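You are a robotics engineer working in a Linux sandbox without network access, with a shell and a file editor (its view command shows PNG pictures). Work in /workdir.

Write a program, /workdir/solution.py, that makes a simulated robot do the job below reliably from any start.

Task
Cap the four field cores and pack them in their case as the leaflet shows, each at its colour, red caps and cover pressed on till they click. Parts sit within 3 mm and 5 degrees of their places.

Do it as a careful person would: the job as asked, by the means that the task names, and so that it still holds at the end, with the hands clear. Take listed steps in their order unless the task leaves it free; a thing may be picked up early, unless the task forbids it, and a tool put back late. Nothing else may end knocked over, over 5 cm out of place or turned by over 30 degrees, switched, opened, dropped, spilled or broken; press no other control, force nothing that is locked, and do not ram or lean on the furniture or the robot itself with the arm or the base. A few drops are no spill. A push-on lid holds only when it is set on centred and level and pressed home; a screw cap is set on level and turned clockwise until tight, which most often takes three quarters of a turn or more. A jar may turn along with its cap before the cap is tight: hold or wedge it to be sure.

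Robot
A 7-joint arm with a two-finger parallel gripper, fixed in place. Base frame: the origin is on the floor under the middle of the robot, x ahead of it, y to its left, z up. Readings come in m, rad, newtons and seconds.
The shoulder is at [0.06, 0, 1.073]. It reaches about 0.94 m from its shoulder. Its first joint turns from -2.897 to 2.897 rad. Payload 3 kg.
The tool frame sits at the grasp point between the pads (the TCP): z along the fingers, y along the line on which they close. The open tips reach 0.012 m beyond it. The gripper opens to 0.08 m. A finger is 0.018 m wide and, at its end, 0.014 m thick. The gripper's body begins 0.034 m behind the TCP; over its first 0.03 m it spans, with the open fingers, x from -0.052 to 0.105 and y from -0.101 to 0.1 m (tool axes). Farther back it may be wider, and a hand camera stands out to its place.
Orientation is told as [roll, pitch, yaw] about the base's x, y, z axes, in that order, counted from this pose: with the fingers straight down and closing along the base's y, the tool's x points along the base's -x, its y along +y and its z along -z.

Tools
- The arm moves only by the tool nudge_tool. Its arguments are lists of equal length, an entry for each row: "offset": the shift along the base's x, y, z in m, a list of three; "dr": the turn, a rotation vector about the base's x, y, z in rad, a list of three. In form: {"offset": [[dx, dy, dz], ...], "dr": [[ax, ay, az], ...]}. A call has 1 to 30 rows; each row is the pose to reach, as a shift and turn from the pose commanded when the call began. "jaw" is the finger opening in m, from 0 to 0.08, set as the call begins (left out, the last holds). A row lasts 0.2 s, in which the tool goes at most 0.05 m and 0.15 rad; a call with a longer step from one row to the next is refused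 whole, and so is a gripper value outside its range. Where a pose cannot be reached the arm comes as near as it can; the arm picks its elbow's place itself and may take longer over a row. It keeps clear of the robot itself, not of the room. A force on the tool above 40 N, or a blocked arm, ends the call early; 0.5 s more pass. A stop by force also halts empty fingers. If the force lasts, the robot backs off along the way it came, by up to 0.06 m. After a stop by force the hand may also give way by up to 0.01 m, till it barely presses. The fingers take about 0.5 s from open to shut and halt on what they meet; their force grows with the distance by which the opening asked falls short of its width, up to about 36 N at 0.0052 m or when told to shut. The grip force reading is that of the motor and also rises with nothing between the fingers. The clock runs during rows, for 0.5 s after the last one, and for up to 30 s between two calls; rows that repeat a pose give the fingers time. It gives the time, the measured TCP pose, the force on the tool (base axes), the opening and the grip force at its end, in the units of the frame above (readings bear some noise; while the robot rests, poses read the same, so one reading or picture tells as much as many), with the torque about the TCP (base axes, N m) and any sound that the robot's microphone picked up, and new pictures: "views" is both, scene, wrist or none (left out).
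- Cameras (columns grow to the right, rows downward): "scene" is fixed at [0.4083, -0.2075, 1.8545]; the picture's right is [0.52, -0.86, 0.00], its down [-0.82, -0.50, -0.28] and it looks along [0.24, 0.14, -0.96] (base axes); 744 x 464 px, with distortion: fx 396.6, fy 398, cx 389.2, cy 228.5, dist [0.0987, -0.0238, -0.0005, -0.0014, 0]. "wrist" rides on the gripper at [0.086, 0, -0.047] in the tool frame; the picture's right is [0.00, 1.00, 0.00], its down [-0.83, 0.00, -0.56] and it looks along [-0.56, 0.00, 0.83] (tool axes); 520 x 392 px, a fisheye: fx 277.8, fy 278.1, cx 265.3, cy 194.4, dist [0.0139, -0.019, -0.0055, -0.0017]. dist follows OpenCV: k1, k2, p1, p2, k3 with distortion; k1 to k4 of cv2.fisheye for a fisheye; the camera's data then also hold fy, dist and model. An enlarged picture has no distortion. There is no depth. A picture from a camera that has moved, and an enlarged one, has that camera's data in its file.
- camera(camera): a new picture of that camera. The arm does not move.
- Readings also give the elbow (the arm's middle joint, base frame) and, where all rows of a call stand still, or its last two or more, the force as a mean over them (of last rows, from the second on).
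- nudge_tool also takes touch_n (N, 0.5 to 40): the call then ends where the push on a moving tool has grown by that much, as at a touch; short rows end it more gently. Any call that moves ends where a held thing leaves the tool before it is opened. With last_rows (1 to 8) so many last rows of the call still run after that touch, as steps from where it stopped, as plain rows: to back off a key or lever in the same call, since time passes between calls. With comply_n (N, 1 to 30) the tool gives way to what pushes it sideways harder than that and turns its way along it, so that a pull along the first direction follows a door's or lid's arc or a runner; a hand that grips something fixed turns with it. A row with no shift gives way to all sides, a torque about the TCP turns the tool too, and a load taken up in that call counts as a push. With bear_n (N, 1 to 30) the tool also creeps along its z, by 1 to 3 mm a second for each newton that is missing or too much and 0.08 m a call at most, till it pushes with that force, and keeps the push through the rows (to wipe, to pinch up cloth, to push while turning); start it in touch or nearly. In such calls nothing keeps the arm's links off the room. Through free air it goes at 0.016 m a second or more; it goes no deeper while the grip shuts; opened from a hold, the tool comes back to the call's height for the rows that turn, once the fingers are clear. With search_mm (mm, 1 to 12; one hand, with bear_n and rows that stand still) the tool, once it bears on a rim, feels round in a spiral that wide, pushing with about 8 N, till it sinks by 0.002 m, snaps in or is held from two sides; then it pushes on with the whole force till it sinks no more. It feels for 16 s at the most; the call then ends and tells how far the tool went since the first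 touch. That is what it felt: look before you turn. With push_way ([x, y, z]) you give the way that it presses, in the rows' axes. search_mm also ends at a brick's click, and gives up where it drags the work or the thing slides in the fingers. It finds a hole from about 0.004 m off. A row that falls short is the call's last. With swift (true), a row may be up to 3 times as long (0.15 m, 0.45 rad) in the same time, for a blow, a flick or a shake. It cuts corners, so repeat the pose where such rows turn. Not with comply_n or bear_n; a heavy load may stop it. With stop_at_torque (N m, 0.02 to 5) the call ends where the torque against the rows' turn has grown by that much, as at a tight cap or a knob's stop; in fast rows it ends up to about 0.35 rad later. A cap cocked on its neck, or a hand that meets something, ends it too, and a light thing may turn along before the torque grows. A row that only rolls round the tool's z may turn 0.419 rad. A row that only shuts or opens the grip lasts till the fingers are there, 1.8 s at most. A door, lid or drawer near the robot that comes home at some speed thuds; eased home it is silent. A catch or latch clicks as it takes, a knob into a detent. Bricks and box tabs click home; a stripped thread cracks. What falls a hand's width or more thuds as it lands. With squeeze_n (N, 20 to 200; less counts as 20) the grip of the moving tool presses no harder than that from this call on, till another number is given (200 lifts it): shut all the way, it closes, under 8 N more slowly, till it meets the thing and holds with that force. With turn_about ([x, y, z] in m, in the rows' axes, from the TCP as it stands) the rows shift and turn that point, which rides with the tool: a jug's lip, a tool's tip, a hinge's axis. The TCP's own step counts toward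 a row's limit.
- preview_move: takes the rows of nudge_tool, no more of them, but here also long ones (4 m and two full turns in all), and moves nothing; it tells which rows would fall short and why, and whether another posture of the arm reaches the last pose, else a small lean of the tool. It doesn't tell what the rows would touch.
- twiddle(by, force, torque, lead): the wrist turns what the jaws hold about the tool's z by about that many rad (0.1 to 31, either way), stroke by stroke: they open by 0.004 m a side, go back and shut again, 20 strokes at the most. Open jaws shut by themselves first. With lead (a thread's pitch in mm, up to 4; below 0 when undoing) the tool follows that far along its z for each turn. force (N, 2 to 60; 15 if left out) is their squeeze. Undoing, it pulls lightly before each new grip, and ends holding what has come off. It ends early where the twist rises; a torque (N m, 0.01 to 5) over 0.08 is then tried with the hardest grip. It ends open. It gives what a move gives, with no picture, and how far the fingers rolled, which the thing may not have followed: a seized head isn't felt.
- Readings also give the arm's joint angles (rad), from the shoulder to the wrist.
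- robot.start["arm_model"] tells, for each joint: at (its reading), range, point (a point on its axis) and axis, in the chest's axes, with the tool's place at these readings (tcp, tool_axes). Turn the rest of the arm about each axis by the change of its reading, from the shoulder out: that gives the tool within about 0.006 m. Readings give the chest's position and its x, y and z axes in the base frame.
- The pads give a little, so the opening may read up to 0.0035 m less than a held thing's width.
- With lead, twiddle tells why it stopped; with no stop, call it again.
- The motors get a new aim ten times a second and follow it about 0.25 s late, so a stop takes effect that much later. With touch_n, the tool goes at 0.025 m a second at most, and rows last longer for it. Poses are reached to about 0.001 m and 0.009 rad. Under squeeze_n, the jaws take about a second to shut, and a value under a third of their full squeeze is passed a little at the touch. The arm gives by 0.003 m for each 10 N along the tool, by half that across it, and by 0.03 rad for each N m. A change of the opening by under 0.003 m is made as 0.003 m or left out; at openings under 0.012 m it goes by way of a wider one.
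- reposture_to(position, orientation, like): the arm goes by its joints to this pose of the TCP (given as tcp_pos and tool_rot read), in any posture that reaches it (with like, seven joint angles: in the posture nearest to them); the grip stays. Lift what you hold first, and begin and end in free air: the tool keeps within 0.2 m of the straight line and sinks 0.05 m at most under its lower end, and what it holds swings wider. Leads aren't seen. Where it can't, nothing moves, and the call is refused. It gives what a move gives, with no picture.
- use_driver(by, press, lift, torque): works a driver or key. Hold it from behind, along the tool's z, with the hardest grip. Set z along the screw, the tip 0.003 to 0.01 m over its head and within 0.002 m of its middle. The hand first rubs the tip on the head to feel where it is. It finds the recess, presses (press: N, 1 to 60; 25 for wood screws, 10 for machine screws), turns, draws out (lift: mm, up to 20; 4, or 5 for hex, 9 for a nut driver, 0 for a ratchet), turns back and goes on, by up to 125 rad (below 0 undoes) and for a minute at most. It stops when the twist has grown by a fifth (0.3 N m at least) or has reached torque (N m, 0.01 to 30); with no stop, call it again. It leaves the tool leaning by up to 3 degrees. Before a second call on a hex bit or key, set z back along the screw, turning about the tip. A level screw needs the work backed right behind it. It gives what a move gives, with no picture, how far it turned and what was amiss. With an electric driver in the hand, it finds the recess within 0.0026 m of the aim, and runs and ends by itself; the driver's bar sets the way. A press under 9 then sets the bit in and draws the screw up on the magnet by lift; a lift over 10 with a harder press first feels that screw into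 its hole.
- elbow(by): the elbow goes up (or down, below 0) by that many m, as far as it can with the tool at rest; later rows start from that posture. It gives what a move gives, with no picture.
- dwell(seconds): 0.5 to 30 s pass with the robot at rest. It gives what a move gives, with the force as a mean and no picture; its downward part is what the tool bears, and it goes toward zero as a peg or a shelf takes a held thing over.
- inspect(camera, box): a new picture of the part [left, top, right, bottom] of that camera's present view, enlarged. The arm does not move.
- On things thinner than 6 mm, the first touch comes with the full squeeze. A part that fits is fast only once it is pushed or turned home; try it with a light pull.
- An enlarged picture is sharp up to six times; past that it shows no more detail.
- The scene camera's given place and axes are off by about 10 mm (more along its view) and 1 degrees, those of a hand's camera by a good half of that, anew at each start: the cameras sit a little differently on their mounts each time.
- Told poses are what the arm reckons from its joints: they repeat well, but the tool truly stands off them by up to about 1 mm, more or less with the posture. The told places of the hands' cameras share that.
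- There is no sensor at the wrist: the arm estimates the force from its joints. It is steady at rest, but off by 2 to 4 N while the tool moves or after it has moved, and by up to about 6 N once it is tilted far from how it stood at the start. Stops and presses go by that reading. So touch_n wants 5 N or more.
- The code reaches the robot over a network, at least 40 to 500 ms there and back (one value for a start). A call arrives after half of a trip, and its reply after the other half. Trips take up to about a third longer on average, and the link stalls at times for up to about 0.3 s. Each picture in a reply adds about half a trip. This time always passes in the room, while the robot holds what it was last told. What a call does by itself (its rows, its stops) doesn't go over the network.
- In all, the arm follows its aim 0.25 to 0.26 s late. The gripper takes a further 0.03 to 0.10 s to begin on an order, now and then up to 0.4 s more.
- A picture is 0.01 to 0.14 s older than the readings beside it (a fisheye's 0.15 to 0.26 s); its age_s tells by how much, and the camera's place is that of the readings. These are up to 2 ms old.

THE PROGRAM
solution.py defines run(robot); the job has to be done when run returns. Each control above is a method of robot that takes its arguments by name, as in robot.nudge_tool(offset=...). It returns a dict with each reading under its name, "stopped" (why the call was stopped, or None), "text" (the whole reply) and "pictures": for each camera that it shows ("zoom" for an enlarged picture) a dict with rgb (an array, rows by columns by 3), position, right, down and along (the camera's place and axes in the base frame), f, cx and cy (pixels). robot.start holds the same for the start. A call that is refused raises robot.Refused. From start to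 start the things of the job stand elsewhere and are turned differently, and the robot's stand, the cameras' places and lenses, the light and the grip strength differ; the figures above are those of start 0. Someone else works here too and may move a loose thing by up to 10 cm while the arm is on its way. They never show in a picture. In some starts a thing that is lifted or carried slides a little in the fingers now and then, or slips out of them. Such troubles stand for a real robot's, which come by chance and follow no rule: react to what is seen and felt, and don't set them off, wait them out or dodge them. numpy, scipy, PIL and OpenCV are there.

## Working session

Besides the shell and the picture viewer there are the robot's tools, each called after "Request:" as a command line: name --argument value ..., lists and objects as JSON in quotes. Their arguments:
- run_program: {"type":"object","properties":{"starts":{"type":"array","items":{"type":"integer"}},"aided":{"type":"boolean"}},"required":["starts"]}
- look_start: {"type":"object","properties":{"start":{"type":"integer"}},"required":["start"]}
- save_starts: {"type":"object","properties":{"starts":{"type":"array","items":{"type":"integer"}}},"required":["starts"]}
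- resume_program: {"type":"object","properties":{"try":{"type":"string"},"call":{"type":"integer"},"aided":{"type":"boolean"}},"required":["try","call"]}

Start 0 reads:
time: 0.0
tcp_pos: [0.435, 0.2147, 0.9925]
tool_rot: [0.0, 0.0, 0.0]
wrist_force: [0.0, 0.0, 0.0]
wrist_torque: [0.0, 0.0, 0.0]
width: 0.0799
gripper_force: 0.0
joint angles: [0.508, -0.237, 0.012, 2.553, 0.003, 0.826, 0.517]
elbow: [0.065, 0.004, 1.4]
chest position: [0.0, -0.0001, 1.0727]
chest axes: [[1.0, 0.0, 0.0], [0.0, 1.0, 0.0], [0.0, 0.0, 1.0]]
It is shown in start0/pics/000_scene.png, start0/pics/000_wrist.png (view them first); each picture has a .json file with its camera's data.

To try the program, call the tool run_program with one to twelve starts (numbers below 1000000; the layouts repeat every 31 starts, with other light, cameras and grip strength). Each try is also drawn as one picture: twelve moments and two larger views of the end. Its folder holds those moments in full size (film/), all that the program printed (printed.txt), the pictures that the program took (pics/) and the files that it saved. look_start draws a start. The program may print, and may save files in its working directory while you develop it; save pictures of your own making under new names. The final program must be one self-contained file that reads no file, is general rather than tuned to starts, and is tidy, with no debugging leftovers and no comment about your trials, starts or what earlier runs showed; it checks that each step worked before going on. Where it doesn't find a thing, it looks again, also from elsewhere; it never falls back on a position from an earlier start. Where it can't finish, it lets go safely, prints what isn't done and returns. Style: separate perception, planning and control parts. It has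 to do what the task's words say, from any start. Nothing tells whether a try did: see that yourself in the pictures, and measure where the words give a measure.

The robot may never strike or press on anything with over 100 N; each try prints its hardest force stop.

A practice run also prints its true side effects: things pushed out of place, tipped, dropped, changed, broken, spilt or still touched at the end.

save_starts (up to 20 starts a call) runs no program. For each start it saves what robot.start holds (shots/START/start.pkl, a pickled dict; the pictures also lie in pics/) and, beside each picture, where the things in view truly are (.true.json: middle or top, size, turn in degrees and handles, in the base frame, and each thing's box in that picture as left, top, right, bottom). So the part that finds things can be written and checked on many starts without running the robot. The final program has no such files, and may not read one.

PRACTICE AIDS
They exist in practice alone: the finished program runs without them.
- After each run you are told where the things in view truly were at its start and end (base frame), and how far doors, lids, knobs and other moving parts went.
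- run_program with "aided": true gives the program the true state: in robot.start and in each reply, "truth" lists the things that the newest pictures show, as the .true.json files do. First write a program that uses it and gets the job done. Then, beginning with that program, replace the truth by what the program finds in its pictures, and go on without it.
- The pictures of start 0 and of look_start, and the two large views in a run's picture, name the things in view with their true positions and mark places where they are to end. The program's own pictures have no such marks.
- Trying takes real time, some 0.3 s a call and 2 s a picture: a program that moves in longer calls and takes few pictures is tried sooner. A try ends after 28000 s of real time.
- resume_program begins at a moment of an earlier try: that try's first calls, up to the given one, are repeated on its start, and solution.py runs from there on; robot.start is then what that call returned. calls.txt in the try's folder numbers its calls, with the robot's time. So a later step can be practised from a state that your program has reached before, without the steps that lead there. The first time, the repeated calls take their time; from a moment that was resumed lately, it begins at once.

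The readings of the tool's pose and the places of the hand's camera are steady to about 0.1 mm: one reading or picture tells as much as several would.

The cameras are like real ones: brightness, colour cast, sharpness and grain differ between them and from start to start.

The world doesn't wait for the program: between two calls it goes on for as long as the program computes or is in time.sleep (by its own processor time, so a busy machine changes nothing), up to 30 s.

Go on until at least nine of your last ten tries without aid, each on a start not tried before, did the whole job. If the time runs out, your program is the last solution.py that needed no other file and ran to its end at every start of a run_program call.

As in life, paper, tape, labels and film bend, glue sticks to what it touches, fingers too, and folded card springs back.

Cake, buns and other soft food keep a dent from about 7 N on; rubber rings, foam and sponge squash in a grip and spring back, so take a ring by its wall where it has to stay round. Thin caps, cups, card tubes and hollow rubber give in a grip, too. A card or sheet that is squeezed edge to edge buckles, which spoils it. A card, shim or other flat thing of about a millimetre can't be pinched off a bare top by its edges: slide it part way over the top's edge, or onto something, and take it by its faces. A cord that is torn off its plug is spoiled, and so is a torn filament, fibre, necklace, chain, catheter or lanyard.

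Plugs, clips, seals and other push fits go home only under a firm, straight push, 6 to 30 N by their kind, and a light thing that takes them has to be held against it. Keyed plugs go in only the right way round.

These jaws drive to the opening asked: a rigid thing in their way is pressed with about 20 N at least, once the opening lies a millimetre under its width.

```bash
cd /workdir; ls -laR . | head -50; cat start0/pics/*.json; nproc; free -g; python3 -c "import cv2,scipy,numpy,sys; print(cv2.__version__, scipy.__version__, numpy.__version__, sys.version)"
```

```text
.:
total 16
drwxr-xr-x  4 agent agent 4096 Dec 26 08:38 .
drwxr-xr-x 22 root  root  4096 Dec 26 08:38 ..
drwxr-xr-x  2 agent agent 4096 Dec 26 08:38 pics
drwxr-xr-x  3 agent agent 4096 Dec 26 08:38 start0

./pics:
total 8
drwxr-xr-x 2 agent agent 4096 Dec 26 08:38 .
drwxr-xr-x 4 agent agent 4096 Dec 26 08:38 ..

./start0:
total 12
drwxr-xr-x 3 agent agent 4096 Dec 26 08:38 .
drwxr-xr-x 4 agent agent 4096 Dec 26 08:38 ..
drwxr-xr-x 2 agent agent 4096 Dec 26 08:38 pics

./start0/pics:
total 696
drwxr-xr-x 2 agent agent   4096 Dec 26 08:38 .
drwxr-xr-x 3 agent agent   4096 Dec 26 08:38 ..
-rw-r--r-- 1 agent agent    279 Jan  1  1970 000_scene.json
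-rw-r--r-- 1 agent agent 416403 Jan  1  1970 000_scene.png
-rw-r--r-- 1 agent agent    272 Jan  1  1970 000_wrist.json
-rw-r--r-- 1 agent agent 274673 Jan  1  1970 000_wrist.png
{"position": [0.4083, -0.2075, 1.8545], "right": [0.5168, -0.8561, 0.0], "down": [-0.8229, -0.4968, -0.2759], "along": [0.2362, 0.1426, -0.9612], "f": 396.6, "cx": 389.2, "cy": 228.5, "fy": 398.0, "dist": [0.0987, -0.0238, -0.0005, -0.0014, 0], "model": "radial", "age_s": 0.024}{"position": [0.3495, 0.2155, 1.0406], "right": [0.0001, 1.0, 0.0014], "down": [0.8276, -0.0009, 0.5613], "along": [0.5613, 0.0011, -0.8276], "f": 277.8, "cx": 265.3, "cy": 194.4, "fy": 278.1, "dist": [0.0139, -0.019, -0.0055, -0.0017], "model": "fisheye", "age_s": 0.243}2
               total        used        free      shared  buff/cache   available
Mem:               3           0           3           0           0           3
Swap:              0           0           0
4.12.0 1.16.1 2.3.5 3.13.15 (main, Aug  5 2026, 12:25:43) [GCC 15.3.0]
```

View /workdir/start0/pics/000_scene.png

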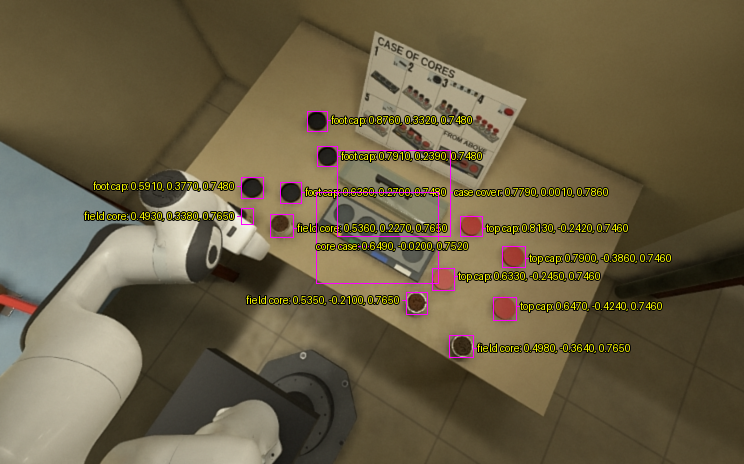

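View /workdir/start0/pics/000_wrist.png

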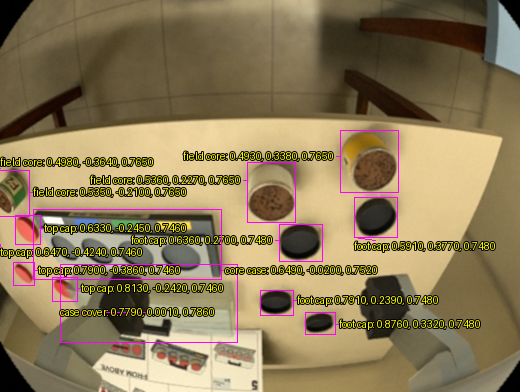

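Request:
save_starts --starts '[0,1,2,3,4,5,6,7,8,9,10,11,12,13,14,15,16,17,18,19]'

```text
shots/0: start.pkl, pics/000_scene.true.json, pics/000_wrist.true.json
shots/1: start.pkl, pics/000_scene.true.json, pics/000_wrist.true.json
shots/2: start.pkl, pics/000_scene.true.json, pics/000_wrist.true.json
shots/3: start.pkl, pics/000_scene.true.json, pics/000_wrist.true.json
shots/4: start.pkl, pics/000_scene.true.json, pics/000_wrist.true.json
shots/5: start.pkl, pics/000_scene.true.json, pics/000_wrist.true.json
shots/6: start.pkl, pics/000_scene.true.json, pics/000_wrist.true.json
shots/7: start.pkl, pics/000_scene.true.json, pics/000_wrist.true.json
shots/8: start.pkl, pics/000_scene.true.json, pics/000_wrist.true.json
shots/9: start.pkl, pics/000_scene.true.json, pics/000_wrist.true.json
shots/10: start.pkl, pics/000_scene.true.json, pics/000_wrist.true.json
shots/11: start.pkl, pics/000_scene.true.json, pics/000_wrist.true.json
shots/12: start.pkl, pics/000_scene.true.json, pics/000_wrist.true.json
shots/13: start.pkl, pics/000_scene.true.json, pics/000_wrist.true.json
shots/14: start.pkl, pics/000_scene.true.json, pics/000_wrist.true.json
shots/15: start.pkl, pics/000_scene.true.json, pics/000_wrist.true.json
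shots/16: start.pkl, pics/000_scene.true.json, pics/000_wrist.true.json
shots/17: start.pkl, pics/000_scene.true.json, pics/000_wrist.true.json
shots/18: start.pkl, pics/000_scene.true.json, pics/000_wrist.true.json
shots/19: start.pkl, pics/000_scene.true.json, pics/000_wrist.true.json
```

```bash
cd /workdir; ls -R shots | head -30; cat shots/0/pics/*scene*.true.json
```

```text
shots:
0
1
10
11
12
13
14
15
16
17
18
19
2
3
4
5
6
7
8
9

shots/0:
pics
start.pkl

shots/0/pics:
000_scene.json
000_scene.png
000_scene.true.json
{"time_s": 0.0, "things": [{"name": "foot cap", "centre": [0.636, 0.27, 0.748], "size": [0.059, 0.059, 0.017], "yaw": 54.0, "tilt": 0, "foot_top_z": [0.74, 0.757], "box": [280, 182, 301, 203]}, {"name": "field core", "centre": [0.493, 0.338, 0.765], "size": [0.053, 0.053, 0.05], "yaw": 28.0, "tilt": 0, "foot_top_z": [0.74, 0.79], "box": [241, 208, 253, 224]}, {"name": "foot cap", "centre": [0.591, 0.377, 0.748], "size": [0.059, 0.059, 0.017], "yaw": 29.0, "tilt": 0, "foot_top_z": [0.74, 0.757], "box": [241, 177, 263, 198]}, {"name": "field core", "centre": [0.535, -0.21, 0.765], "size": [0.053, 0.053, 0.05], "yaw": -133.0, "tilt": 0, "foot_top_z": [0.74, 0.79], "box": [406, 292, 427, 314]}, {"name": "foot cap", "centre": [0.791, 0.239, 0.748], "size": [0.059, 0.059, 0.017], "yaw": -110.0, "tilt": 0, "foot_top_z": [0.74, 0.757], "box": [317, 146, 337, 166]}, {"name": "field core", "centre": [0.498, -0.364, 0.765], "size": [0.053, 0.053, 0.05], "yaw": -119.0, "tilt": 0, "foot_top_z": [0.74, 0.79], "box": [449, 335, 473, 357]}, {"name": "foot cap", "centre": [0.876, 0.332, 0.748], "size": [0.059, 0.059, 0.017], "yaw": -29.0, "tilt": 0, "foot_top_z": [0.74, 0.757], "box": [307, 111, 327, 131]}, {"name": "field core", "centre": [0.536, 0.227, 0.765], "size":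 [0.053, 0.053, 0.05], "yaw": 66.0, "tilt": 0, "foot_top_z": [0.74, 0.79], "box": [270, 214, 293, 237]}, {"name": "top cap", "centre": [0.633, -0.245, 0.746], "size": [0.059, 0.059, 0.013], "yaw": 30.0, "tilt": 0, "foot_top_z": [0.74, 0.753], "box": [432, 268, 454, 290]}, {"name": "top cap", "centre": [0.647, -0.424, 0.746], "size": [0.059, 0.059, 0.013], "yaw": -52.0, "tilt": 0, "foot_top_z": [0.74, 0.753], "box": [493, 297, 516, 320]}, {"name": "top cap", "centre": [0.813, -0.242, 0.746], "size": [0.059, 0.059, 0.013], "yaw": -81.0, "tilt": 0, "foot_top_z": [0.74, 0.753], "box": [460, 216, 482, 236]}, {"name": "top cap", "centre": [0.79, -0.386, 0.746], "size": [0.059, 0.059, 0.013], "yaw": 70.0, "tilt": 0, "foot_top_z": [0.74, 0.753], "box": [502, 246, 525, 267]}, {"name": "case cover", "centre": [0.779, 0.001, 0.786], "size": [0.324, 0.096, 0.093], "yaw": -91.0, "tilt": 0, "foot_top_z": [0.74, 0.833], "handles": [[0.779, 0.001, 0.826]], "box": [337, 150, 450, 236]}, {"name": "core case", "centre": [0.649, -0.02, 0.752], "size": [0.336, 0.12, 0.024], "yaw": -90.0, "tilt": 0, "foot_top_z": [0.74, 0.764], "box": [316, 192, 438, 283]}]}
```

```bash
cd /workdir; python3 -c "
import pickle,json
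d=pickle.load(open('shots/0/start.pkl','rb'))
for k,v in d.items():
    if k=='pictures':
        for c,p in v.items(): print(c,{a:(b if a!='rgb' else b.shape) for a,b in p.items()})
    else: print(k,repr(v))
for s in range(20):
    d=pickle.load(open(f'shots/{s}/start.pkl','rb'))
    print(s,d['tcp_pos'],d['tool_rot'],d['pictures']['scene']['position'],d['pictures']['scene']['f'],d['pictures']['wrist']['f'])
    t=json.load(open(f'shots/{s}/pics/000_scene.true.json'))['things']
    for n in ['core case','case cover','field core','foot cap','top cap']:
        print('   ',n,[(x['centre'],x['yaw']) if 'case' in n else x['centre'][:2] for x in t if x['name']==n], [x['size'] for x in t if x['name']==n][:1])
    print([x for x in t if x['name'] not in ['core case','case cover','field core','foot cap','top cap']])
"
python3 -c "
from PIL import Image
for k in range(2):
  W=Image.new('RGB',(744*2,464*3))
  for i in range(6):
    im=Image.open(f'shots/{k*6+i}/pics/000_scene.png'); W.paste(im,((i%2)*744,(i//2)*464))
  W.save(f'/tmp/m{k}.png')
"
```

```text
stopped None
text 'time: 0.0\ntcp_pos: [0.435, 0.2147, 0.9925]\ntool_rot: [0.0, 0.0, 0.0]\nwrist_force: [0.0, 0.0, 0.0]\nwrist_torque: [0.0, 0.0, 0.0]\nwidth: 0.0799\ngripper_force: 0.0\njoint angles: [0.508, -0.237, 0.012, 2.553, 0.003, 0.826, 0.517]\nelbow: [0.065, 0.004, 1.4]\nchest position: [0.0, -0.0001, 1.0727]\nchest axes: [[1.0, 0.0, 0.0], [0.0, 1.0, 0.0], [0.0, 0.0, 1.0]]'
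time 0.0
tcp_pos [0.435, 0.2147, 0.9925]
tool_rot [0.0, 0.0, 0.0]
wrist_force [0.0, 0.0, 0.0]
wrist_torque [0.0, 0.0, 0.0]
width 0.0799
gripper_force 0.0
joint angles [0.508, -0.237, 0.012, 2.553, 0.003, 0.826, 0.517]
elbow [0.065, 0.004, 1.4]
chest position [0.0, -0.0001, 1.0727]
chest axes [[1.0, 0.0, 0.0], [0.0, 1.0, 0.0], [0.0, 0.0, 1.0]]
scene {'position': array([ 0.4083, -0.2075,  1.8545]), 'right': array([ 0.5168, -0.8561,  0.    ]), 'down': array([-0.8229, -0.4968, -0.2759]), 'along': array([ 0.2362,  0.1426, -0.9612]), 'f': 396.6, 'cx': 389.2, 'cy': 228.5, 'fy': 398.0, 'dist': array([ 0.0987, -0.0238, -0.0005, -0.0014,  0.    ]), 'model': 'radial', 'age_s': 0.024, 'rgb': (464, 744, 3)}
wrist {'position': array([0.3495, 0.2155, 1.0406]), 'right': array([1.0e-04, 1.0e+00, 1.4e-03]), 'down': array([ 0.8276, -0.0009,  0.5613]), 'along': array([ 0.5613,  0.0011, -0.8276]), 'f': 277.8, 'cx': 265.3, 'cy': 194.4, 'fy': 278.1, 'dist': array([ 0.0139, -0.019 , -0.0055, -0.0017]), 'model': 'fisheye', 'age_s': 0.243, 'rgb': (392, 520, 3)}
arm_model {'at': [0.50824, -0.23684, 0.01169, 2.55342, 0.00384, 0.82519, 0.51644], 'range': [[-2.86234, 2.86234], [-1.72788, 1.72788], [-2.86234, 2.86234], [0.10472, 3.03687], [-2.86234, 2.86234], [-0.57596, 3.12414], [-3.64774, 2.07694]], 'point': [[0.06, 0.0, 0.0], [0.06, 0.0, 0.0], [-0.0048, -0.0361, 0.3072], [0.0648, 0.0038, 0.3265], [0.3585, 0.1712, 0.1266], [0.3585, 0.1712, 0.1266], [0.435, 0.2147, 0.0195]], 'axis': [[0.0, 0.0, 1.0], [-0.4867, 0.8736, 0.0], [-0.205, -0.1142, 0.9721], [-0.4966, 0.868, -0.0028], [0.6385, 0.3632, -0.6786], [-0.4943, 0.8693, 0.0001], [-0.0003, 0.0, -1.0]], 'slides': [False, False, False, False, False, False, False], 'tcp': [0.4349, 0.2147, -0.0805], 'tool_axes': [[-1.0, -0.0007, 0.0003], [-0.0007, 1.0, 0.0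], [-0.0003, 0.0, -1.0]]}
0 [0.435, 0.2147, 0.9925] [0.0, 0.0, 0.0] [ 0.4083 -0.2075  1.8545] 396.6 277.8
    core case [([0.649, -0.02, 0.752], -90.0)] [[0.336, 0.12, 0.024]]
    case cover [([0.779, 0.001, 0.786], -91.0)] [[0.324, 0.096, 0.093]]
    field core [[0.493, 0.338], [0.535, -0.21], [0.498, -0.364], [0.536, 0.227]] [[0.053, 0.053, 0.05]]
    foot cap [[0.636, 0.27], [0.591, 0.377], [0.791, 0.239], [0.876, 0.332]] [[0.059, 0.059, 0.017]]
    top cap [[0.633, -0.245], [0.647, -0.424], [0.813, -0.242], [0.79, -0.386]] [[0.059, 0.059, 0.013]]
[]
1 [0.418, 0.0556, 0.9944] [0.0, 0.002, -0.002] [0.3976 0.0139 1.8721] 456.5 277.8
    core case [([0.438, 0.339, 0.752], -45.0)] [[0.336, 0.12, 0.024]]
    case cover [([0.55, 0.423, 0.786], -43.0)] [[0.324, 0.096, 0.093]]
    field core [[0.093, 0.512], [0.408, 0.179], [0.509, 0.098], [0.255, 0.341]] [[0.053, 0.053, 0.05]]
    foot cap [[0.212, 0.436], [0.158, 0.588], [0.327, 0.582], [0.276, 0.702]] [[0.059, 0.059, 0.017]]
    top cap [[0.577, 0.167], [0.791, 0.081], [0.647, 0.217], [0.65, 0.098]] [[0.059, 0.059, 0.013]]
[]
2 [0.5002, -0.0542, 1.0794] [0.0, 0.0, -0.002] [0.1849 0.1393 1.8676] 617.0 277.8
    core case [] []
    case cover [([0.608, 0.368, 0.786], -45.0)] [[0.324, 0.096, 0.093]]
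    field core [[0.189, 0.431], [0.466, 0.124], [0.597, 0.032], [0.269, 0.331]] [[0.053, 0.053, 0.05]]
    foot cap [[0.305, 0.44], [0.262, 0.673], [0.443, 0.538], [0.36, 0.609]] [[0.059, 0.059, 0.017]]
    top cap [[0.691, 0.09], [0.74, -0.03], [0.756, 0.203], [0.843, 0.148]] [[0.059, 0.059, 0.013]]
[]
3 [0.0686, 0.4739, 0.9901] [0.0, 0.0, 0.002] [0.2826 0.3168 1.8284] 553.0 277.8
    core case [] []
    case cover [([0.606, 0.516, 0.786], -42.0)] [[0.324, 0.096, 0.093]]
    field core [[0.141, 0.57], [0.465, 0.284], [0.609, 0.119], [0.284, 0.449]] [[0.053, 0.053, 0.05]]
    foot cap [[0.301, 0.607], [0.095, 0.676], [0.435, 0.726], [0.275, 0.718]] [[0.059, 0.059, 0.017]]
    top cap [[0.635, 0.289], [0.729, 0.189], [0.75, 0.318], [0.853, 0.356]] [[0.059, 0.059, 0.013]]
[]
4 [0.2383, 0.3511, 1.055] [0.0, 0.0, 0.0] [0.4359 0.0422 1.822 ] 426.2 277.8
    core case [([0.508, 0.409, 0.752], -45.0)] [[0.336, 0.12, 0.024]]
    case cover [([0.621, 0.521, 0.786], -43.0)] [[0.324, 0.096, 0.093]]
    field core [[0.177, 0.594], [0.614, 0.182], [0.676, 0.088], [0.26, 0.496]] [[0.053, 0.053, 0.05]]
    foot cap [[0.338, 0.417], [0.242, 0.649], [0.392, 0.625], [0.285, 0.751]] [[0.059, 0.059, 0.017]]
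    top cap [[0.711, 0.204], [0.778, 0.059], [0.72, 0.313], [0.865, 0.212]] [[0.059, 0.059, 0.013]]
[]
5 [0.4585, 0.2559, 1.0402] [0.0, 0.0, 0.002] [-0.3464  0.5466  1.5337] 511.2 277.8
    core case [([0.402, 0.445, 0.752], -45.0)] [[0.336, 0.12, 0.024]]
    case cover [([0.455, 0.605, 0.786], -40.0)] [[0.324, 0.096, 0.093]]
    field core [[0.033, 0.65], [0.423, 0.246], [0.515, 0.156], [0.172, 0.487]] [[0.053, 0.053, 0.05]]
    foot cap [[0.203, 0.577], [0.173, 0.676], [0.325, 0.781], [0.078, 0.762]] [[0.059, 0.059, 0.017]]
    top cap [[0.541, 0.269], [0.63, 0.17], [0.63, 0.433], [0.738, 0.332]] [[0.059, 0.059, 0.013]]
[]
6 [0.3544, 0.3307, 1.0367] [0.0, 0.002, 0.0] [0.1693 0.0236 2.1603] 617.0 277.8
    core case [([0.473, 0.445, 0.752], -45.0)] [[0.336, 0.12, 0.024]]
    case cover [([0.597, 0.525, 0.786], -50.0)] [[0.324, 0.096, 0.093]]
    field core [[0.112, 0.651], [0.537, 0.214], [0.639, 0.143], [0.198, 0.561]] [[0.053, 0.053, 0.05]]
    foot cap [[0.279, 0.664], [0.198, 0.705], [0.433, 0.712], [0.26, 0.8]] [[0.059, 0.059, 0.017]]
    top cap [[0.622, 0.264], [0.735, 0.081], [0.732, 0.28], [0.878, 0.318]] [[0.059, 0.059, 0.013]]
[]
7 [0.0706, 0.4726, 1.0119] [0.0, 0.0, -0.001] [0.1717 0.5231 1.7525] 424.3 277.8
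    core case [] []
    case cover [([0.624, 0.521, 0.786], -45.0)] [[0.324, 0.096, 0.093]]
    field core [[0.156, 0.536], [0.608, 0.156], [0.684, 0.078], [0.272, 0.483]] [[0.053, 0.053, 0.05]]
    foot cap [[0.31, 0.566], [0.208, 0.649], [0.493, 0.689], [0.369, 0.72]] [[0.059, 0.059, 0.017]]
    top cap [[0.682, 0.259], [0.741, 0.149], [0.779, 0.284], [0.84, 0.206]] [[0.059, 0.059, 0.013]]
[]
8 [0.3732, 0.4176, 0.999] [0.0, 0.0, 0.0] [ 0.6617 -0.1711  1.6372] 387.5 277.8
    core case [([0.438, 0.339, 0.752], -45.0)] [[0.336, 0.12, 0.024]]
    case cover [([0.501, 0.477, 0.786], -47.0)] [[0.324, 0.096, 0.093]]
    field core [[0.071, 0.557], [0.466, 0.155], [0.598, 0.007], [0.214, 0.38]] [[0.053, 0.053, 0.05]]
    foot cap [[0.259, 0.474], [0.178, 0.582], [0.373, 0.668], [0.316, 0.733]] [[0.059, 0.059, 0.017]]
    top cap [[0.589, 0.169], [0.669, 0.105], [0.726, 0.281], [0.78, 0.201]] [[0.059, 0.059, 0.013]]
[{'name': 'leaflet', 'centre': [0.743, 0.533, 0.873], 'size': [0.42, 0.193, 0.265], 'yaw': -36.0, 'tilt': 0, 'foot_top_z': [0.74, 1.005], 'box': [437, 92, 643, 304]}]
9 [0.2006, 0.3369, 1.0604] [0.0, 0.0, 0.0] [ 0.414  -0.0849  1.7676] 438.4 277.8
    core case [([0.508, 0.339, 0.752], -45.0)] [[0.336, 0.12, 0.024]]
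    case cover [([0.6, 0.458, 0.786], -47.0)] [[0.324, 0.096, 0.093]]
    field core [[0.198, 0.509], [0.581, 0.076], [0.691, -0.046], [0.302, 0.37]] [[0.053, 0.053, 0.05]]
    foot cap [[0.339, 0.481], [0.247, 0.575], [0.377, 0.559], [0.435, 0.644]] [[0.059, 0.059, 0.017]]
    top cap [[0.655, 0.165], [0.876, 0.053], [0.759, 0.284], [0.742, 0.067]] [[0.059, 0.059, 0.013]]
[]
10 [0.4852, 0.1819, 1.0664] [0.0, 0.0, -0.002] [0.111  0.5526 1.8055] 451.6 277.8
    core case [([0.438, 0.409, 0.752], -45.0)] [[0.336, 0.12, 0.024]]
    case cover [([0.551, 0.517, 0.786], -48.0)] [[0.324, 0.096, 0.093]]
    field core [[0.164, 0.482], [0.427, 0.219], [0.615, 0.112], [0.294, 0.384]] [[0.053, 0.053, 0.05]]
    foot cap [[0.274, 0.558], [0.136, 0.573], [0.381, 0.678], [0.338, 0.794]] [[0.059, 0.059, 0.017]]
    top cap [[0.543, 0.178], [0.707, 0.23], [0.61, 0.253], [0.687, 0.063]] [[0.059, 0.059, 0.013]]
[]
11 [0.1332, 0.3743, 0.9996] [0.0, 0.0, 0.0] [ 0.3651 -0.0218  1.7594] 478.6 277.8
    core case [] []
    case cover [([0.668, 0.441, 0.786], -45.0)] [[0.324, 0.096, 0.093]]
    field core [[0.222, 0.455], [0.605, 0.113], [0.687, 0.022], [0.411, 0.318]] [[0.053, 0.053, 0.05]]
    foot cap [[0.407, 0.499], [0.292, 0.611], [0.526, 0.609], [0.45, 0.68]] [[0.059, 0.059, 0.017]]
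    top cap [[0.719, 0.149], [0.837, 0.042], [0.83, 0.211], [0.925, 0.144]] [[0.059, 0.059, 0.013]]
[]
12 [0.2777, 0.4324, 1.0666] [0.0, -0.003, 0.005] [0.2073 0.4903 1.7908] 422.0 277.8
    core case [([0.473, 0.445, 0.752], -45.0)] [[0.336, 0.12, 0.024]]
    case cover [([0.563, 0.567, 0.786], -49.0)] [[0.324, 0.096, 0.093]]
    field core [[0.215, 0.535], [0.538, 0.192], [0.611, 0.101], [0.263, 0.394]] [[0.053, 0.053, 0.05]]
    foot cap [[0.277, 0.605], [0.204, 0.663], [0.364, 0.676], [0.297, 0.77]] [[0.059, 0.059, 0.017]]
    top cap [[0.632, 0.274], [0.674, 0.183], [0.699, 0.393], [0.815, 0.342]] [[0.059, 0.059, 0.013]]
[]
13 [0.5176, 0.0528, 0.9934] [0.0, 0.0, 0.0] [0.4485 0.1242 1.8452] 337.1 277.8
    core case [([0.473, 0.374, 0.752], -45.0)] [[0.336, 0.12, 0.024]]
    case cover [([0.597, 0.466, 0.786], -48.0)] [[0.324, 0.096, 0.093]]
    field core [[0.149, 0.519], [0.507, 0.177], [0.584, 0.087], [0.288, 0.392]] [[0.053, 0.053, 0.05]]
    foot cap [[0.281, 0.528], [0.189, 0.615], [0.429, 0.648], [0.365, 0.73]] [[0.059, 0.059, 0.017]]
    top cap [[0.641, 0.177], [0.74, 0.031], [0.717, 0.254], [0.873, 0.258]] [[0.059, 0.059, 0.013]]
[]
14 [0.1542, 0.4349, 1.0054] [0.0, 0.002, 0.0] [0.4499 0.0376 1.7897] 439.1 277.8
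    core case [([0.473, 0.374, 0.752], -45.0)] [[0.336, 0.12, 0.024]]
    case cover [([0.568, 0.473, 0.786], -41.0)] [[0.324, 0.096, 0.093]]
    field core [[0.192, 0.49], [0.488, 0.197], [0.734, 0.065], [0.27, 0.403]] [[0.053, 0.053, 0.05]]
    foot cap [[0.297, 0.535], [0.176, 0.598], [0.363, 0.605], [0.238, 0.732]] [[0.059, 0.059, 0.017]]
    top cap [[0.635, 0.197], [0.691, 0.136], [0.724, 0.308], [0.777, 0.227]] [[0.059, 0.059, 0.013]]
[]
15 [0.4374, 0.2097, 1.0624] [0.0, 0.0, 0.002] [0.1095 0.3653 1.8065] 443.5 277.8
    core case [([0.402, 0.445, 0.752], -45.0)] [[0.336, 0.12, 0.024]]
    case cover [([0.521, 0.532, 0.786], -46.0)] [[0.324, 0.096, 0.093]]
    field core [[0.079, 0.617], [0.44, 0.245], [0.492, 0.166], [0.208, 0.461]] [[0.053, 0.053, 0.05]]
    foot cap [[0.185, 0.576], [0.159, 0.692], [0.278, 0.666], [0.266, 0.774]] [[0.059, 0.059, 0.017]]
    top cap [[0.564, 0.216], [0.793, 0.232], [0.682, 0.389], [0.665, 0.287]] [[0.059, 0.059, 0.013]]
[]
16 [0.2878, 0.3861, 1.0189] [0.0, 0.0, 0.0] [-0.0472  0.4327  2.1271] 617.0 277.8
    core case [([0.508, 0.409, 0.752], -45.0)] [[0.336, 0.12, 0.024]]
    case cover [([0.622, 0.518, 0.786], -47.0)] [[0.324, 0.096, 0.093]]
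    field core [[0.144, 0.562], [0.484, 0.228], [0.674, 0.032], [0.364, 0.389]] [[0.053, 0.053, 0.05]]
    foot cap [[0.348, 0.615], [0.22, 0.623], [0.417, 0.674], [0.369, 0.78]] [[0.059, 0.059, 0.017]]
    top cap [[0.655, 0.244], [0.782, 0.12], [0.804, 0.36], [0.722, 0.187]] [[0.059, 0.059, 0.013]]
[]
17 [0.487, 0.1013, 1.03] [0.0, 0.0, 0.0] [0.1032 0.4427 1.8075] 357.4 277.8
    core case [([0.438, 0.409, 0.752], -45.0)] [[0.336, 0.12, 0.024]]
    case cover [([0.536, 0.494, 0.786], -45.0)] [[0.324, 0.096, 0.093]]
    field core [[0.157, 0.444], [0.561, 0.127], [0.641, 0.032], [0.272, 0.38]] [[0.053, 0.053, 0.05]]
    foot cap [[0.202, 0.532], [0.074, 0.618], [0.358, 0.644], [0.281, 0.588]] [[0.059, 0.059, 0.017]]
    top cap [[0.576, 0.216], [0.821, 0.143], [0.732, 0.315], [0.697, 0.173]] [[0.059, 0.059, 0.013]]
[]
18 [0.442, 0.322, 1.05] [0.0, 0.0, 0.0] [0.1831 0.1168 2.1356] 617.0 277.8
    core case [([0.367, 0.409, 0.752], -45.0)] [[0.336, 0.12, 0.024]]
    case cover [([0.486, 0.514, 0.786], -46.0)] [[0.324, 0.096, 0.093]]
    field core [[0.001, 0.637], [0.454, 0.199], [0.481, 0.113], [0.201, 0.422]] [[0.053, 0.053, 0.05]]
    foot cap [[0.131, 0.498], [0.154, 0.624], [0.336, 0.681], [0.311, 0.786]] [[0.059, 0.059, 0.017]]
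    top cap [[0.551, 0.208], [0.585, 0.098], [0.602, 0.308], [0.693, 0.247]] [[0.059, 0.059, 0.013]]
[{'name': 'leaflet', 'centre': [0.675, 0.611, 0.873], 'size': [0.42, 0.193, 0.265], 'yaw': -52.0, 'tilt': 0, 'foot_top_z': [0.74, 1.005], 'box': [361, -7, 574, 168]}]
19 [0.414, 0.1505, 1.0625] [0.0, 0.0, 0.0] [ 0.3516 -0.3529  1.8167] 368.2 277.8
    core case [([0.549, 0.03, 0.752], -90.0)] [[0.336, 0.12, 0.024]]
    case cover [([0.689, 0.049, 0.786], -90.0)] [[0.324, 0.096, 0.093]]
    field core [[0.405, 0.284], [0.435, -0.146], [0.446, -0.241], [0.436, 0.17]] [[0.053, 0.053, 0.05]]
    foot cap [[0.51, 0.271], [0.516, 0.393], [0.61, 0.292], [0.719, 0.414]] [[0.059, 0.059, 0.017]]
    top cap [[0.547, -0.189], [0.481, -0.337], [0.682, -0.225], [0.666, -0.377]] [[0.059, 0.059, 0.013]]
[]
```

View /tmp/m0.png

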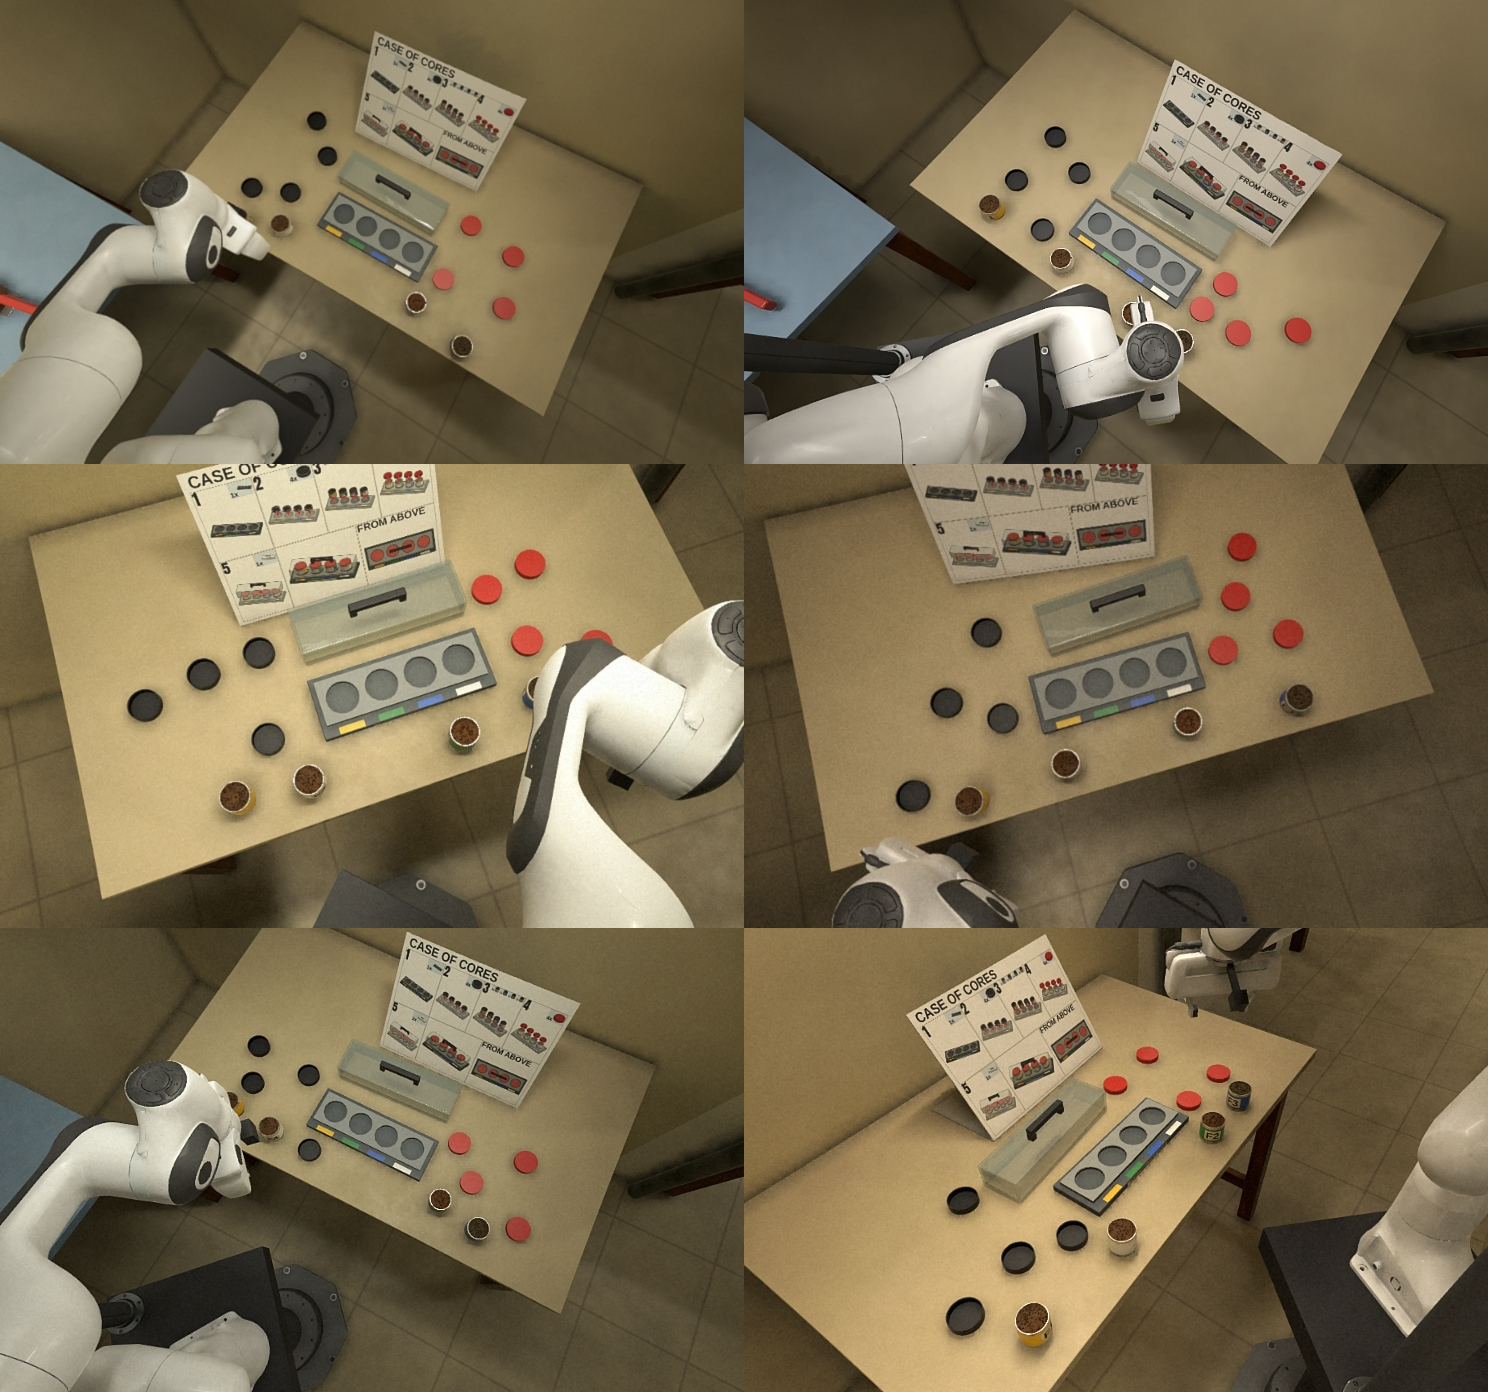

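Request:
save_starts --starts '[20,21,22,23,24,25,26,27,28,29,30,31,32,33,34,35,36,37,38,39]'

```text
shots/20: start.pkl, pics/000_scene.true.json, pics/000_wrist.true.json
shots/21: start.pkl, pics/000_scene.true.json, pics/000_wrist.true.json
shots/22: start.pkl, pics/000_scene.true.json, pics/000_wrist.true.json
shots/23: start.pkl, pics/000_scene.true.json, pics/000_wrist.true.json
shots/24: start.pkl, pics/000_scene.true.json, pics/000_wrist.true.json
shots/25: start.pkl, pics/000_scene.true.json, pics/000_wrist.true.json
shots/26: start.pkl, pics/000_scene.true.json, pics/000_wrist.true.json
shots/27: start.pkl, pics/000_scene.true.json, pics/000_wrist.true.json
shots/28: start.pkl, pics/000_scene.true.json, pics/000_wrist.true.json
shots/29: start.pkl, pics/000_scene.true.json, pics/000_wrist.true.json
shots/30: start.pkl, pics/000_scene.true.json, pics/000_wrist.true.json
shots/31: start.pkl, pics/000_scene.true.json, pics/000_wrist.true.json
shots/32: start.pkl, pics/000_scene.true.json, pics/000_wrist.true.json
shots/33: start.pkl, pics/000_scene.true.json, pics/000_wrist.true.json
shots/34: start.pkl, pics/000_scene.true.json, pics/000_wrist.true.json
shots/35: start.pkl, pics/000_scene.true.json, pics/000_wrist.true.json
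shots/36: start.pkl, pics/000_scene.true.json, pics/000_wrist.true.json
shots/37: start.pkl, pics/000_scene.true.json, pics/000_wrist.true.json
shots/38: start.pkl, pics/000_scene.true.json, pics/000_wrist.true.json
shots/39: start.pkl, pics/000_scene.true.json, pics/000_wrist.true.json
```

```bash
cd /workdir; cat > solution.py <<'EOF'
import numpy as np, cv2, pickle
def save(name, pic):
    cv2.imwrite(name+'.png', pic['rgb'][:,:,::-1])
def run(robot):
    print(robot.start.get('truth'))
    r = robot.inspect(camera='scene', box=[170,0,450,170])
    print(r['text']); print({k:v for k,v in r['pictures']['zoom'].items() if k!='rgb'}, r['pictures']['zoom']['rgb'].shape)
    r = robot.inspect(camera='scene', box=[180,0,320,90])
    r = robot.inspect(camera='scene', box=[300,0,440,90])
    r = robot.inspect(camera='scene', box=[200,70,340,160])
    r = robot.inspect(camera='scene', box=[310,40,450,130])
    r = robot.inspect(camera='scene', box=[280,90,510,290])
    print({k:v for k,v in r['pictures']['zoom'].items() if k!='rgb'}, r['pictures']['zoom']['rgb'].shape)
EOF
```

```text
(no output)
```

Request:
run_program --starts '[2]' --aided true

```text
start 2: the program ran to its end; ended at 4 s after 6 calls; force stops 0; side effects: none; picture: runs/003_start2/film.png
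truly, at the start (base frame, m): foot cap middle [0.305, 0.44, 0.748], turned 2.0 degrees; field core middle [0.189, 0.431, 0.765], turned -144.0 degrees; foot cap middle [0.262, 0.673, 0.748], turned -168.0 degrees; field core middle [0.466, 0.124, 0.765], turned -175.0 degrees; foot cap middle [0.443, 0.538, 0.748], turned 131.0 degrees; field core middle [0.597, 0.032, 0.765], turned 172.0 degrees; foot cap middle [0.36, 0.609, 0.748], turned -27.0 degrees; field core middle [0.269, 0.331, 0.765], turned -20.0 degrees; top cap middle [0.691, 0.09, 0.746], turned 115.0 degrees; top cap middle [0.74, -0.03, 0.746], turned -64.0 degrees; top cap middle [0.756, 0.203, 0.746], turned 15.0 degrees; top cap middle [0.843, 0.148, 0.746], turned 153.0 degrees; case cover middle [0.608, 0.368, 0.786], turned -45.0 degrees
truly, at the end (base frame, m): foot cap middle [0.305, 0.44, 0.748], turned 2.0 degrees; field core middle [0.189, 0.431, 0.765], turned -144.0 degrees; foot cap middle [0.262, 0.673, 0.748], turned -168.0 degrees; field core middle [0.466, 0.124, 0.765], turned -175.0 degrees; foot cap middle [0.443, 0.538, 0.748], turned 131.0 degrees; field core middle [0.597, 0.032, 0.765], turned 172.0 degrees; foot cap middle [0.36, 0.609, 0.748], turned -27.0 degrees; field core middle [0.269, 0.331, 0.765], turned -20.0 degrees; top cap middle [0.691, 0.09, 0.746], turned 115.0 degrees; top cap middle [0.74, -0.03, 0.746], turned -64.0 degrees; top cap middle [0.756, 0.203, 0.746], turned 15.0 degrees; top cap middle [0.843, 0.148, 0.746], turned 153.0 degrees; case cover middle [0.608, 0.368, 0.786], turned -45.0 degrees
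[{'name': 'foot cap', 'centre': [0.305, 0.44, 0.748], 'size': [0.059, 0.059, 0.017], 'yaw': 2.0, 'tilt': 0, 'foot_top_z': [0.74, 0.757]}, {'name': 'field core', 'centre': [0.189, 0.431, 0.765], 'size': [0.053, 0.053, 0.05], 'yaw': -144.0, 'tilt': 0, 'foot_top_z': [0.74, 0.79]}, {'name': 'foot cap', 'centre': [0.262, 0.673, 0.748], 'size': [0.059, 0.059, 0.017], 'yaw': -168.0, 'tilt': 0, 'foot_top_z': [0.74, 0.757]}, {'name': 'field core', 'centre': [0.466, 0.124, 0.765], 'size': [0.053, 0.053, 0.05], 'yaw': -175.0, 'tilt': 0, 'foot_top_z': [0.74, 0.79]}, {'name': 'foot cap', 'centre': [0.443, 0.538, 0.748], 'size': [0.059, 0.059, 0.017], 'yaw': 131.0, 'tilt': 0, 'foot_top_z': [0.74, 0.757]}, {'name': 'field core', 'centre': [0.597, 0.032, 0.765], 'size': [0.053, 0.053, 0.05], 'yaw': 172.0, 'tilt': 0, 'foot_top_z': [0.74, 0.79]}, {'name': 'foot cap', 'centre': [0.36, 0.609, 0.748], 'size': [0.059, 0.059, 0.017], 'yaw': -27.0, 'tilt': 0, 'foot_top_z': [0.74, 0.757]}, {'name': 'field core', 'centre': [0.269, 0.331, 0.765], 'size': [0.053, 0.053, 0.05], 'yaw': -20.0, 'tilt': 0, 'foot_top_z': [0.74, 0.79]}, {'name': 'top cap', 'centre': [0.691, 0.09, 0.746], 'size': [0.059, 0.059, 0.013], 'yaw': 115.0, 'tilt': 0, 'foot_top_z': [0.74, 0.753]}, {'name': 'top cap', 'centre': [0.74, -0.03, 0.746], 'size': [0.059, 0.059, 0.013], 'yaw': -64.0, 'tilt': 0, 'foot_top_z': [0.74, 0.753]}, {'name': 'top cap', 'centre': [0.756, 0.203, 0.746], 'size': [0.059, 0.059, 0.013], 'yaw': 15.0, 'tilt': 0, 'foot_top_z': [0.74, 0.753]}, {'name': 'top cap', 'centre': [0.843, 0.148, 0.746], 'size': [0.059, 0.059, 0.013], 'yaw': 153.0, 'tilt': 0, 'foot_top_z': [0.74, 0.753]}, {'name': 'case cover', 'centre': [0.608, 0.368, 0.786], 'size': [0.324, 0.096, 0.093], 'yaw': -45.0, 'tilt': 0, 'foot_top_z': [0.74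, 0.833], 'handles': [[0.608, 0.368, 0.826]]}]
2.69 times; it has an f, cx and cy of its own
{'position': array([0.1849, 0.1393, 1.8676]), 'right': array([ 0.4369, -0.8995,  0.    ]), 'down': array([-0.8639, -0.4196, -0.2787]), 'along': array([ 0.2506,  0.1218, -0.9604]), 'f': 1658.0, 'cx': 580.7, 'cy': 609.9, 'age_s': 0.019} (462, 744, 3)
{'position': array([0.1849, 0.1393, 1.8676]), 'right': array([ 0.4369, -0.8995,  0.    ]), 'down': array([-0.8639, -0.4196, -0.2787]), 'along': array([ 0.2506,  0.1218, -0.9604]), 'f': 1435.2, 'cx': 358.4, 'cy': 319.3, 'age_s': 0.046} (462, 744, 3)
```

```bash
cd /workdir; ls -R runs/003_start2; cat runs/003_start2/calls.txt
```

```text
runs/003_start2:
calls.txt
film
film.png
pics
printed.txt
solution.py

runs/003_start2/film:
00_0s.png
01_0s.png
02_0s.png
03_0s.png
04_0s.png
05_0s.png
06_4s.png
07_4s.png
08_4s.png
09_4s.png
10_4s.png
11_4s.png

runs/003_start2/pics:
000_scene.json
000_scene.png
000_wrist.json
000_wrist.png
001_zoom.json
001_zoom.png
002_zoom.json
002_zoom.png
003_zoom.json
003_zoom.png
004_zoom.json
004_zoom.png
005_zoom.json
005_zoom.png
006_zoom.json
006_zoom.png
1 0.3 s inspect
2 0.9 s inspect
3 1.5 s inspect
4 2.1 s inspect
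5 2.6 s inspect
6 3.2 s inspect
```

View /workdir/runs/003_start2/film.png

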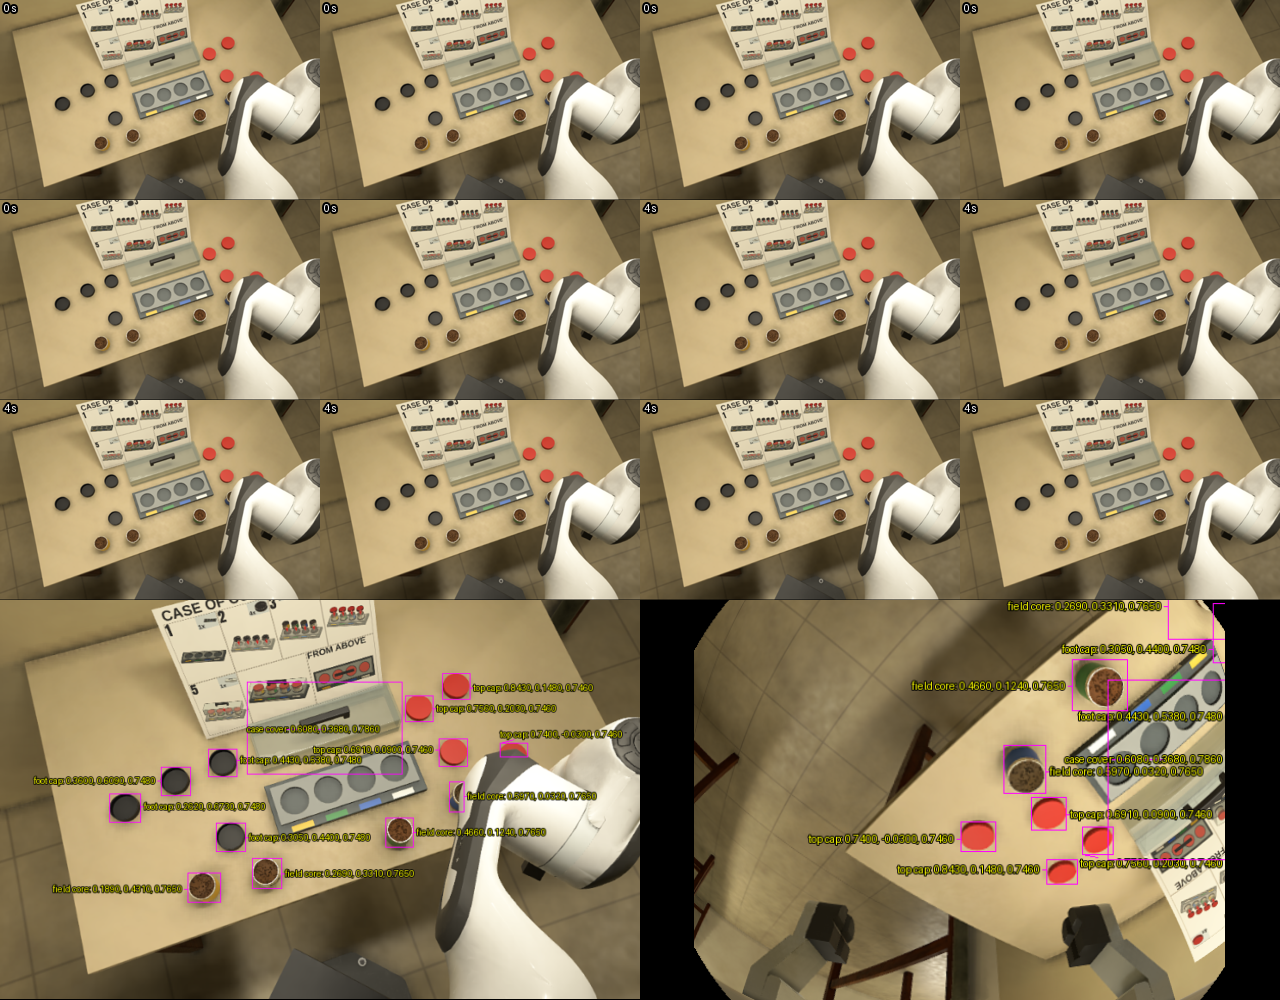

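```bash
cd /workdir; python3 -c "
from PIL import Image
W=Image.new('RGB',(744*2,464*3))
for i in range(6):
    im=Image.open(f'runs/003_start2/pics/00{i+1}_zoom.png'); W.paste(im,((i%2)*744,(i//2)*464))
W.save(f'/tmp/m.png')
"
```

```text
(no output)
```

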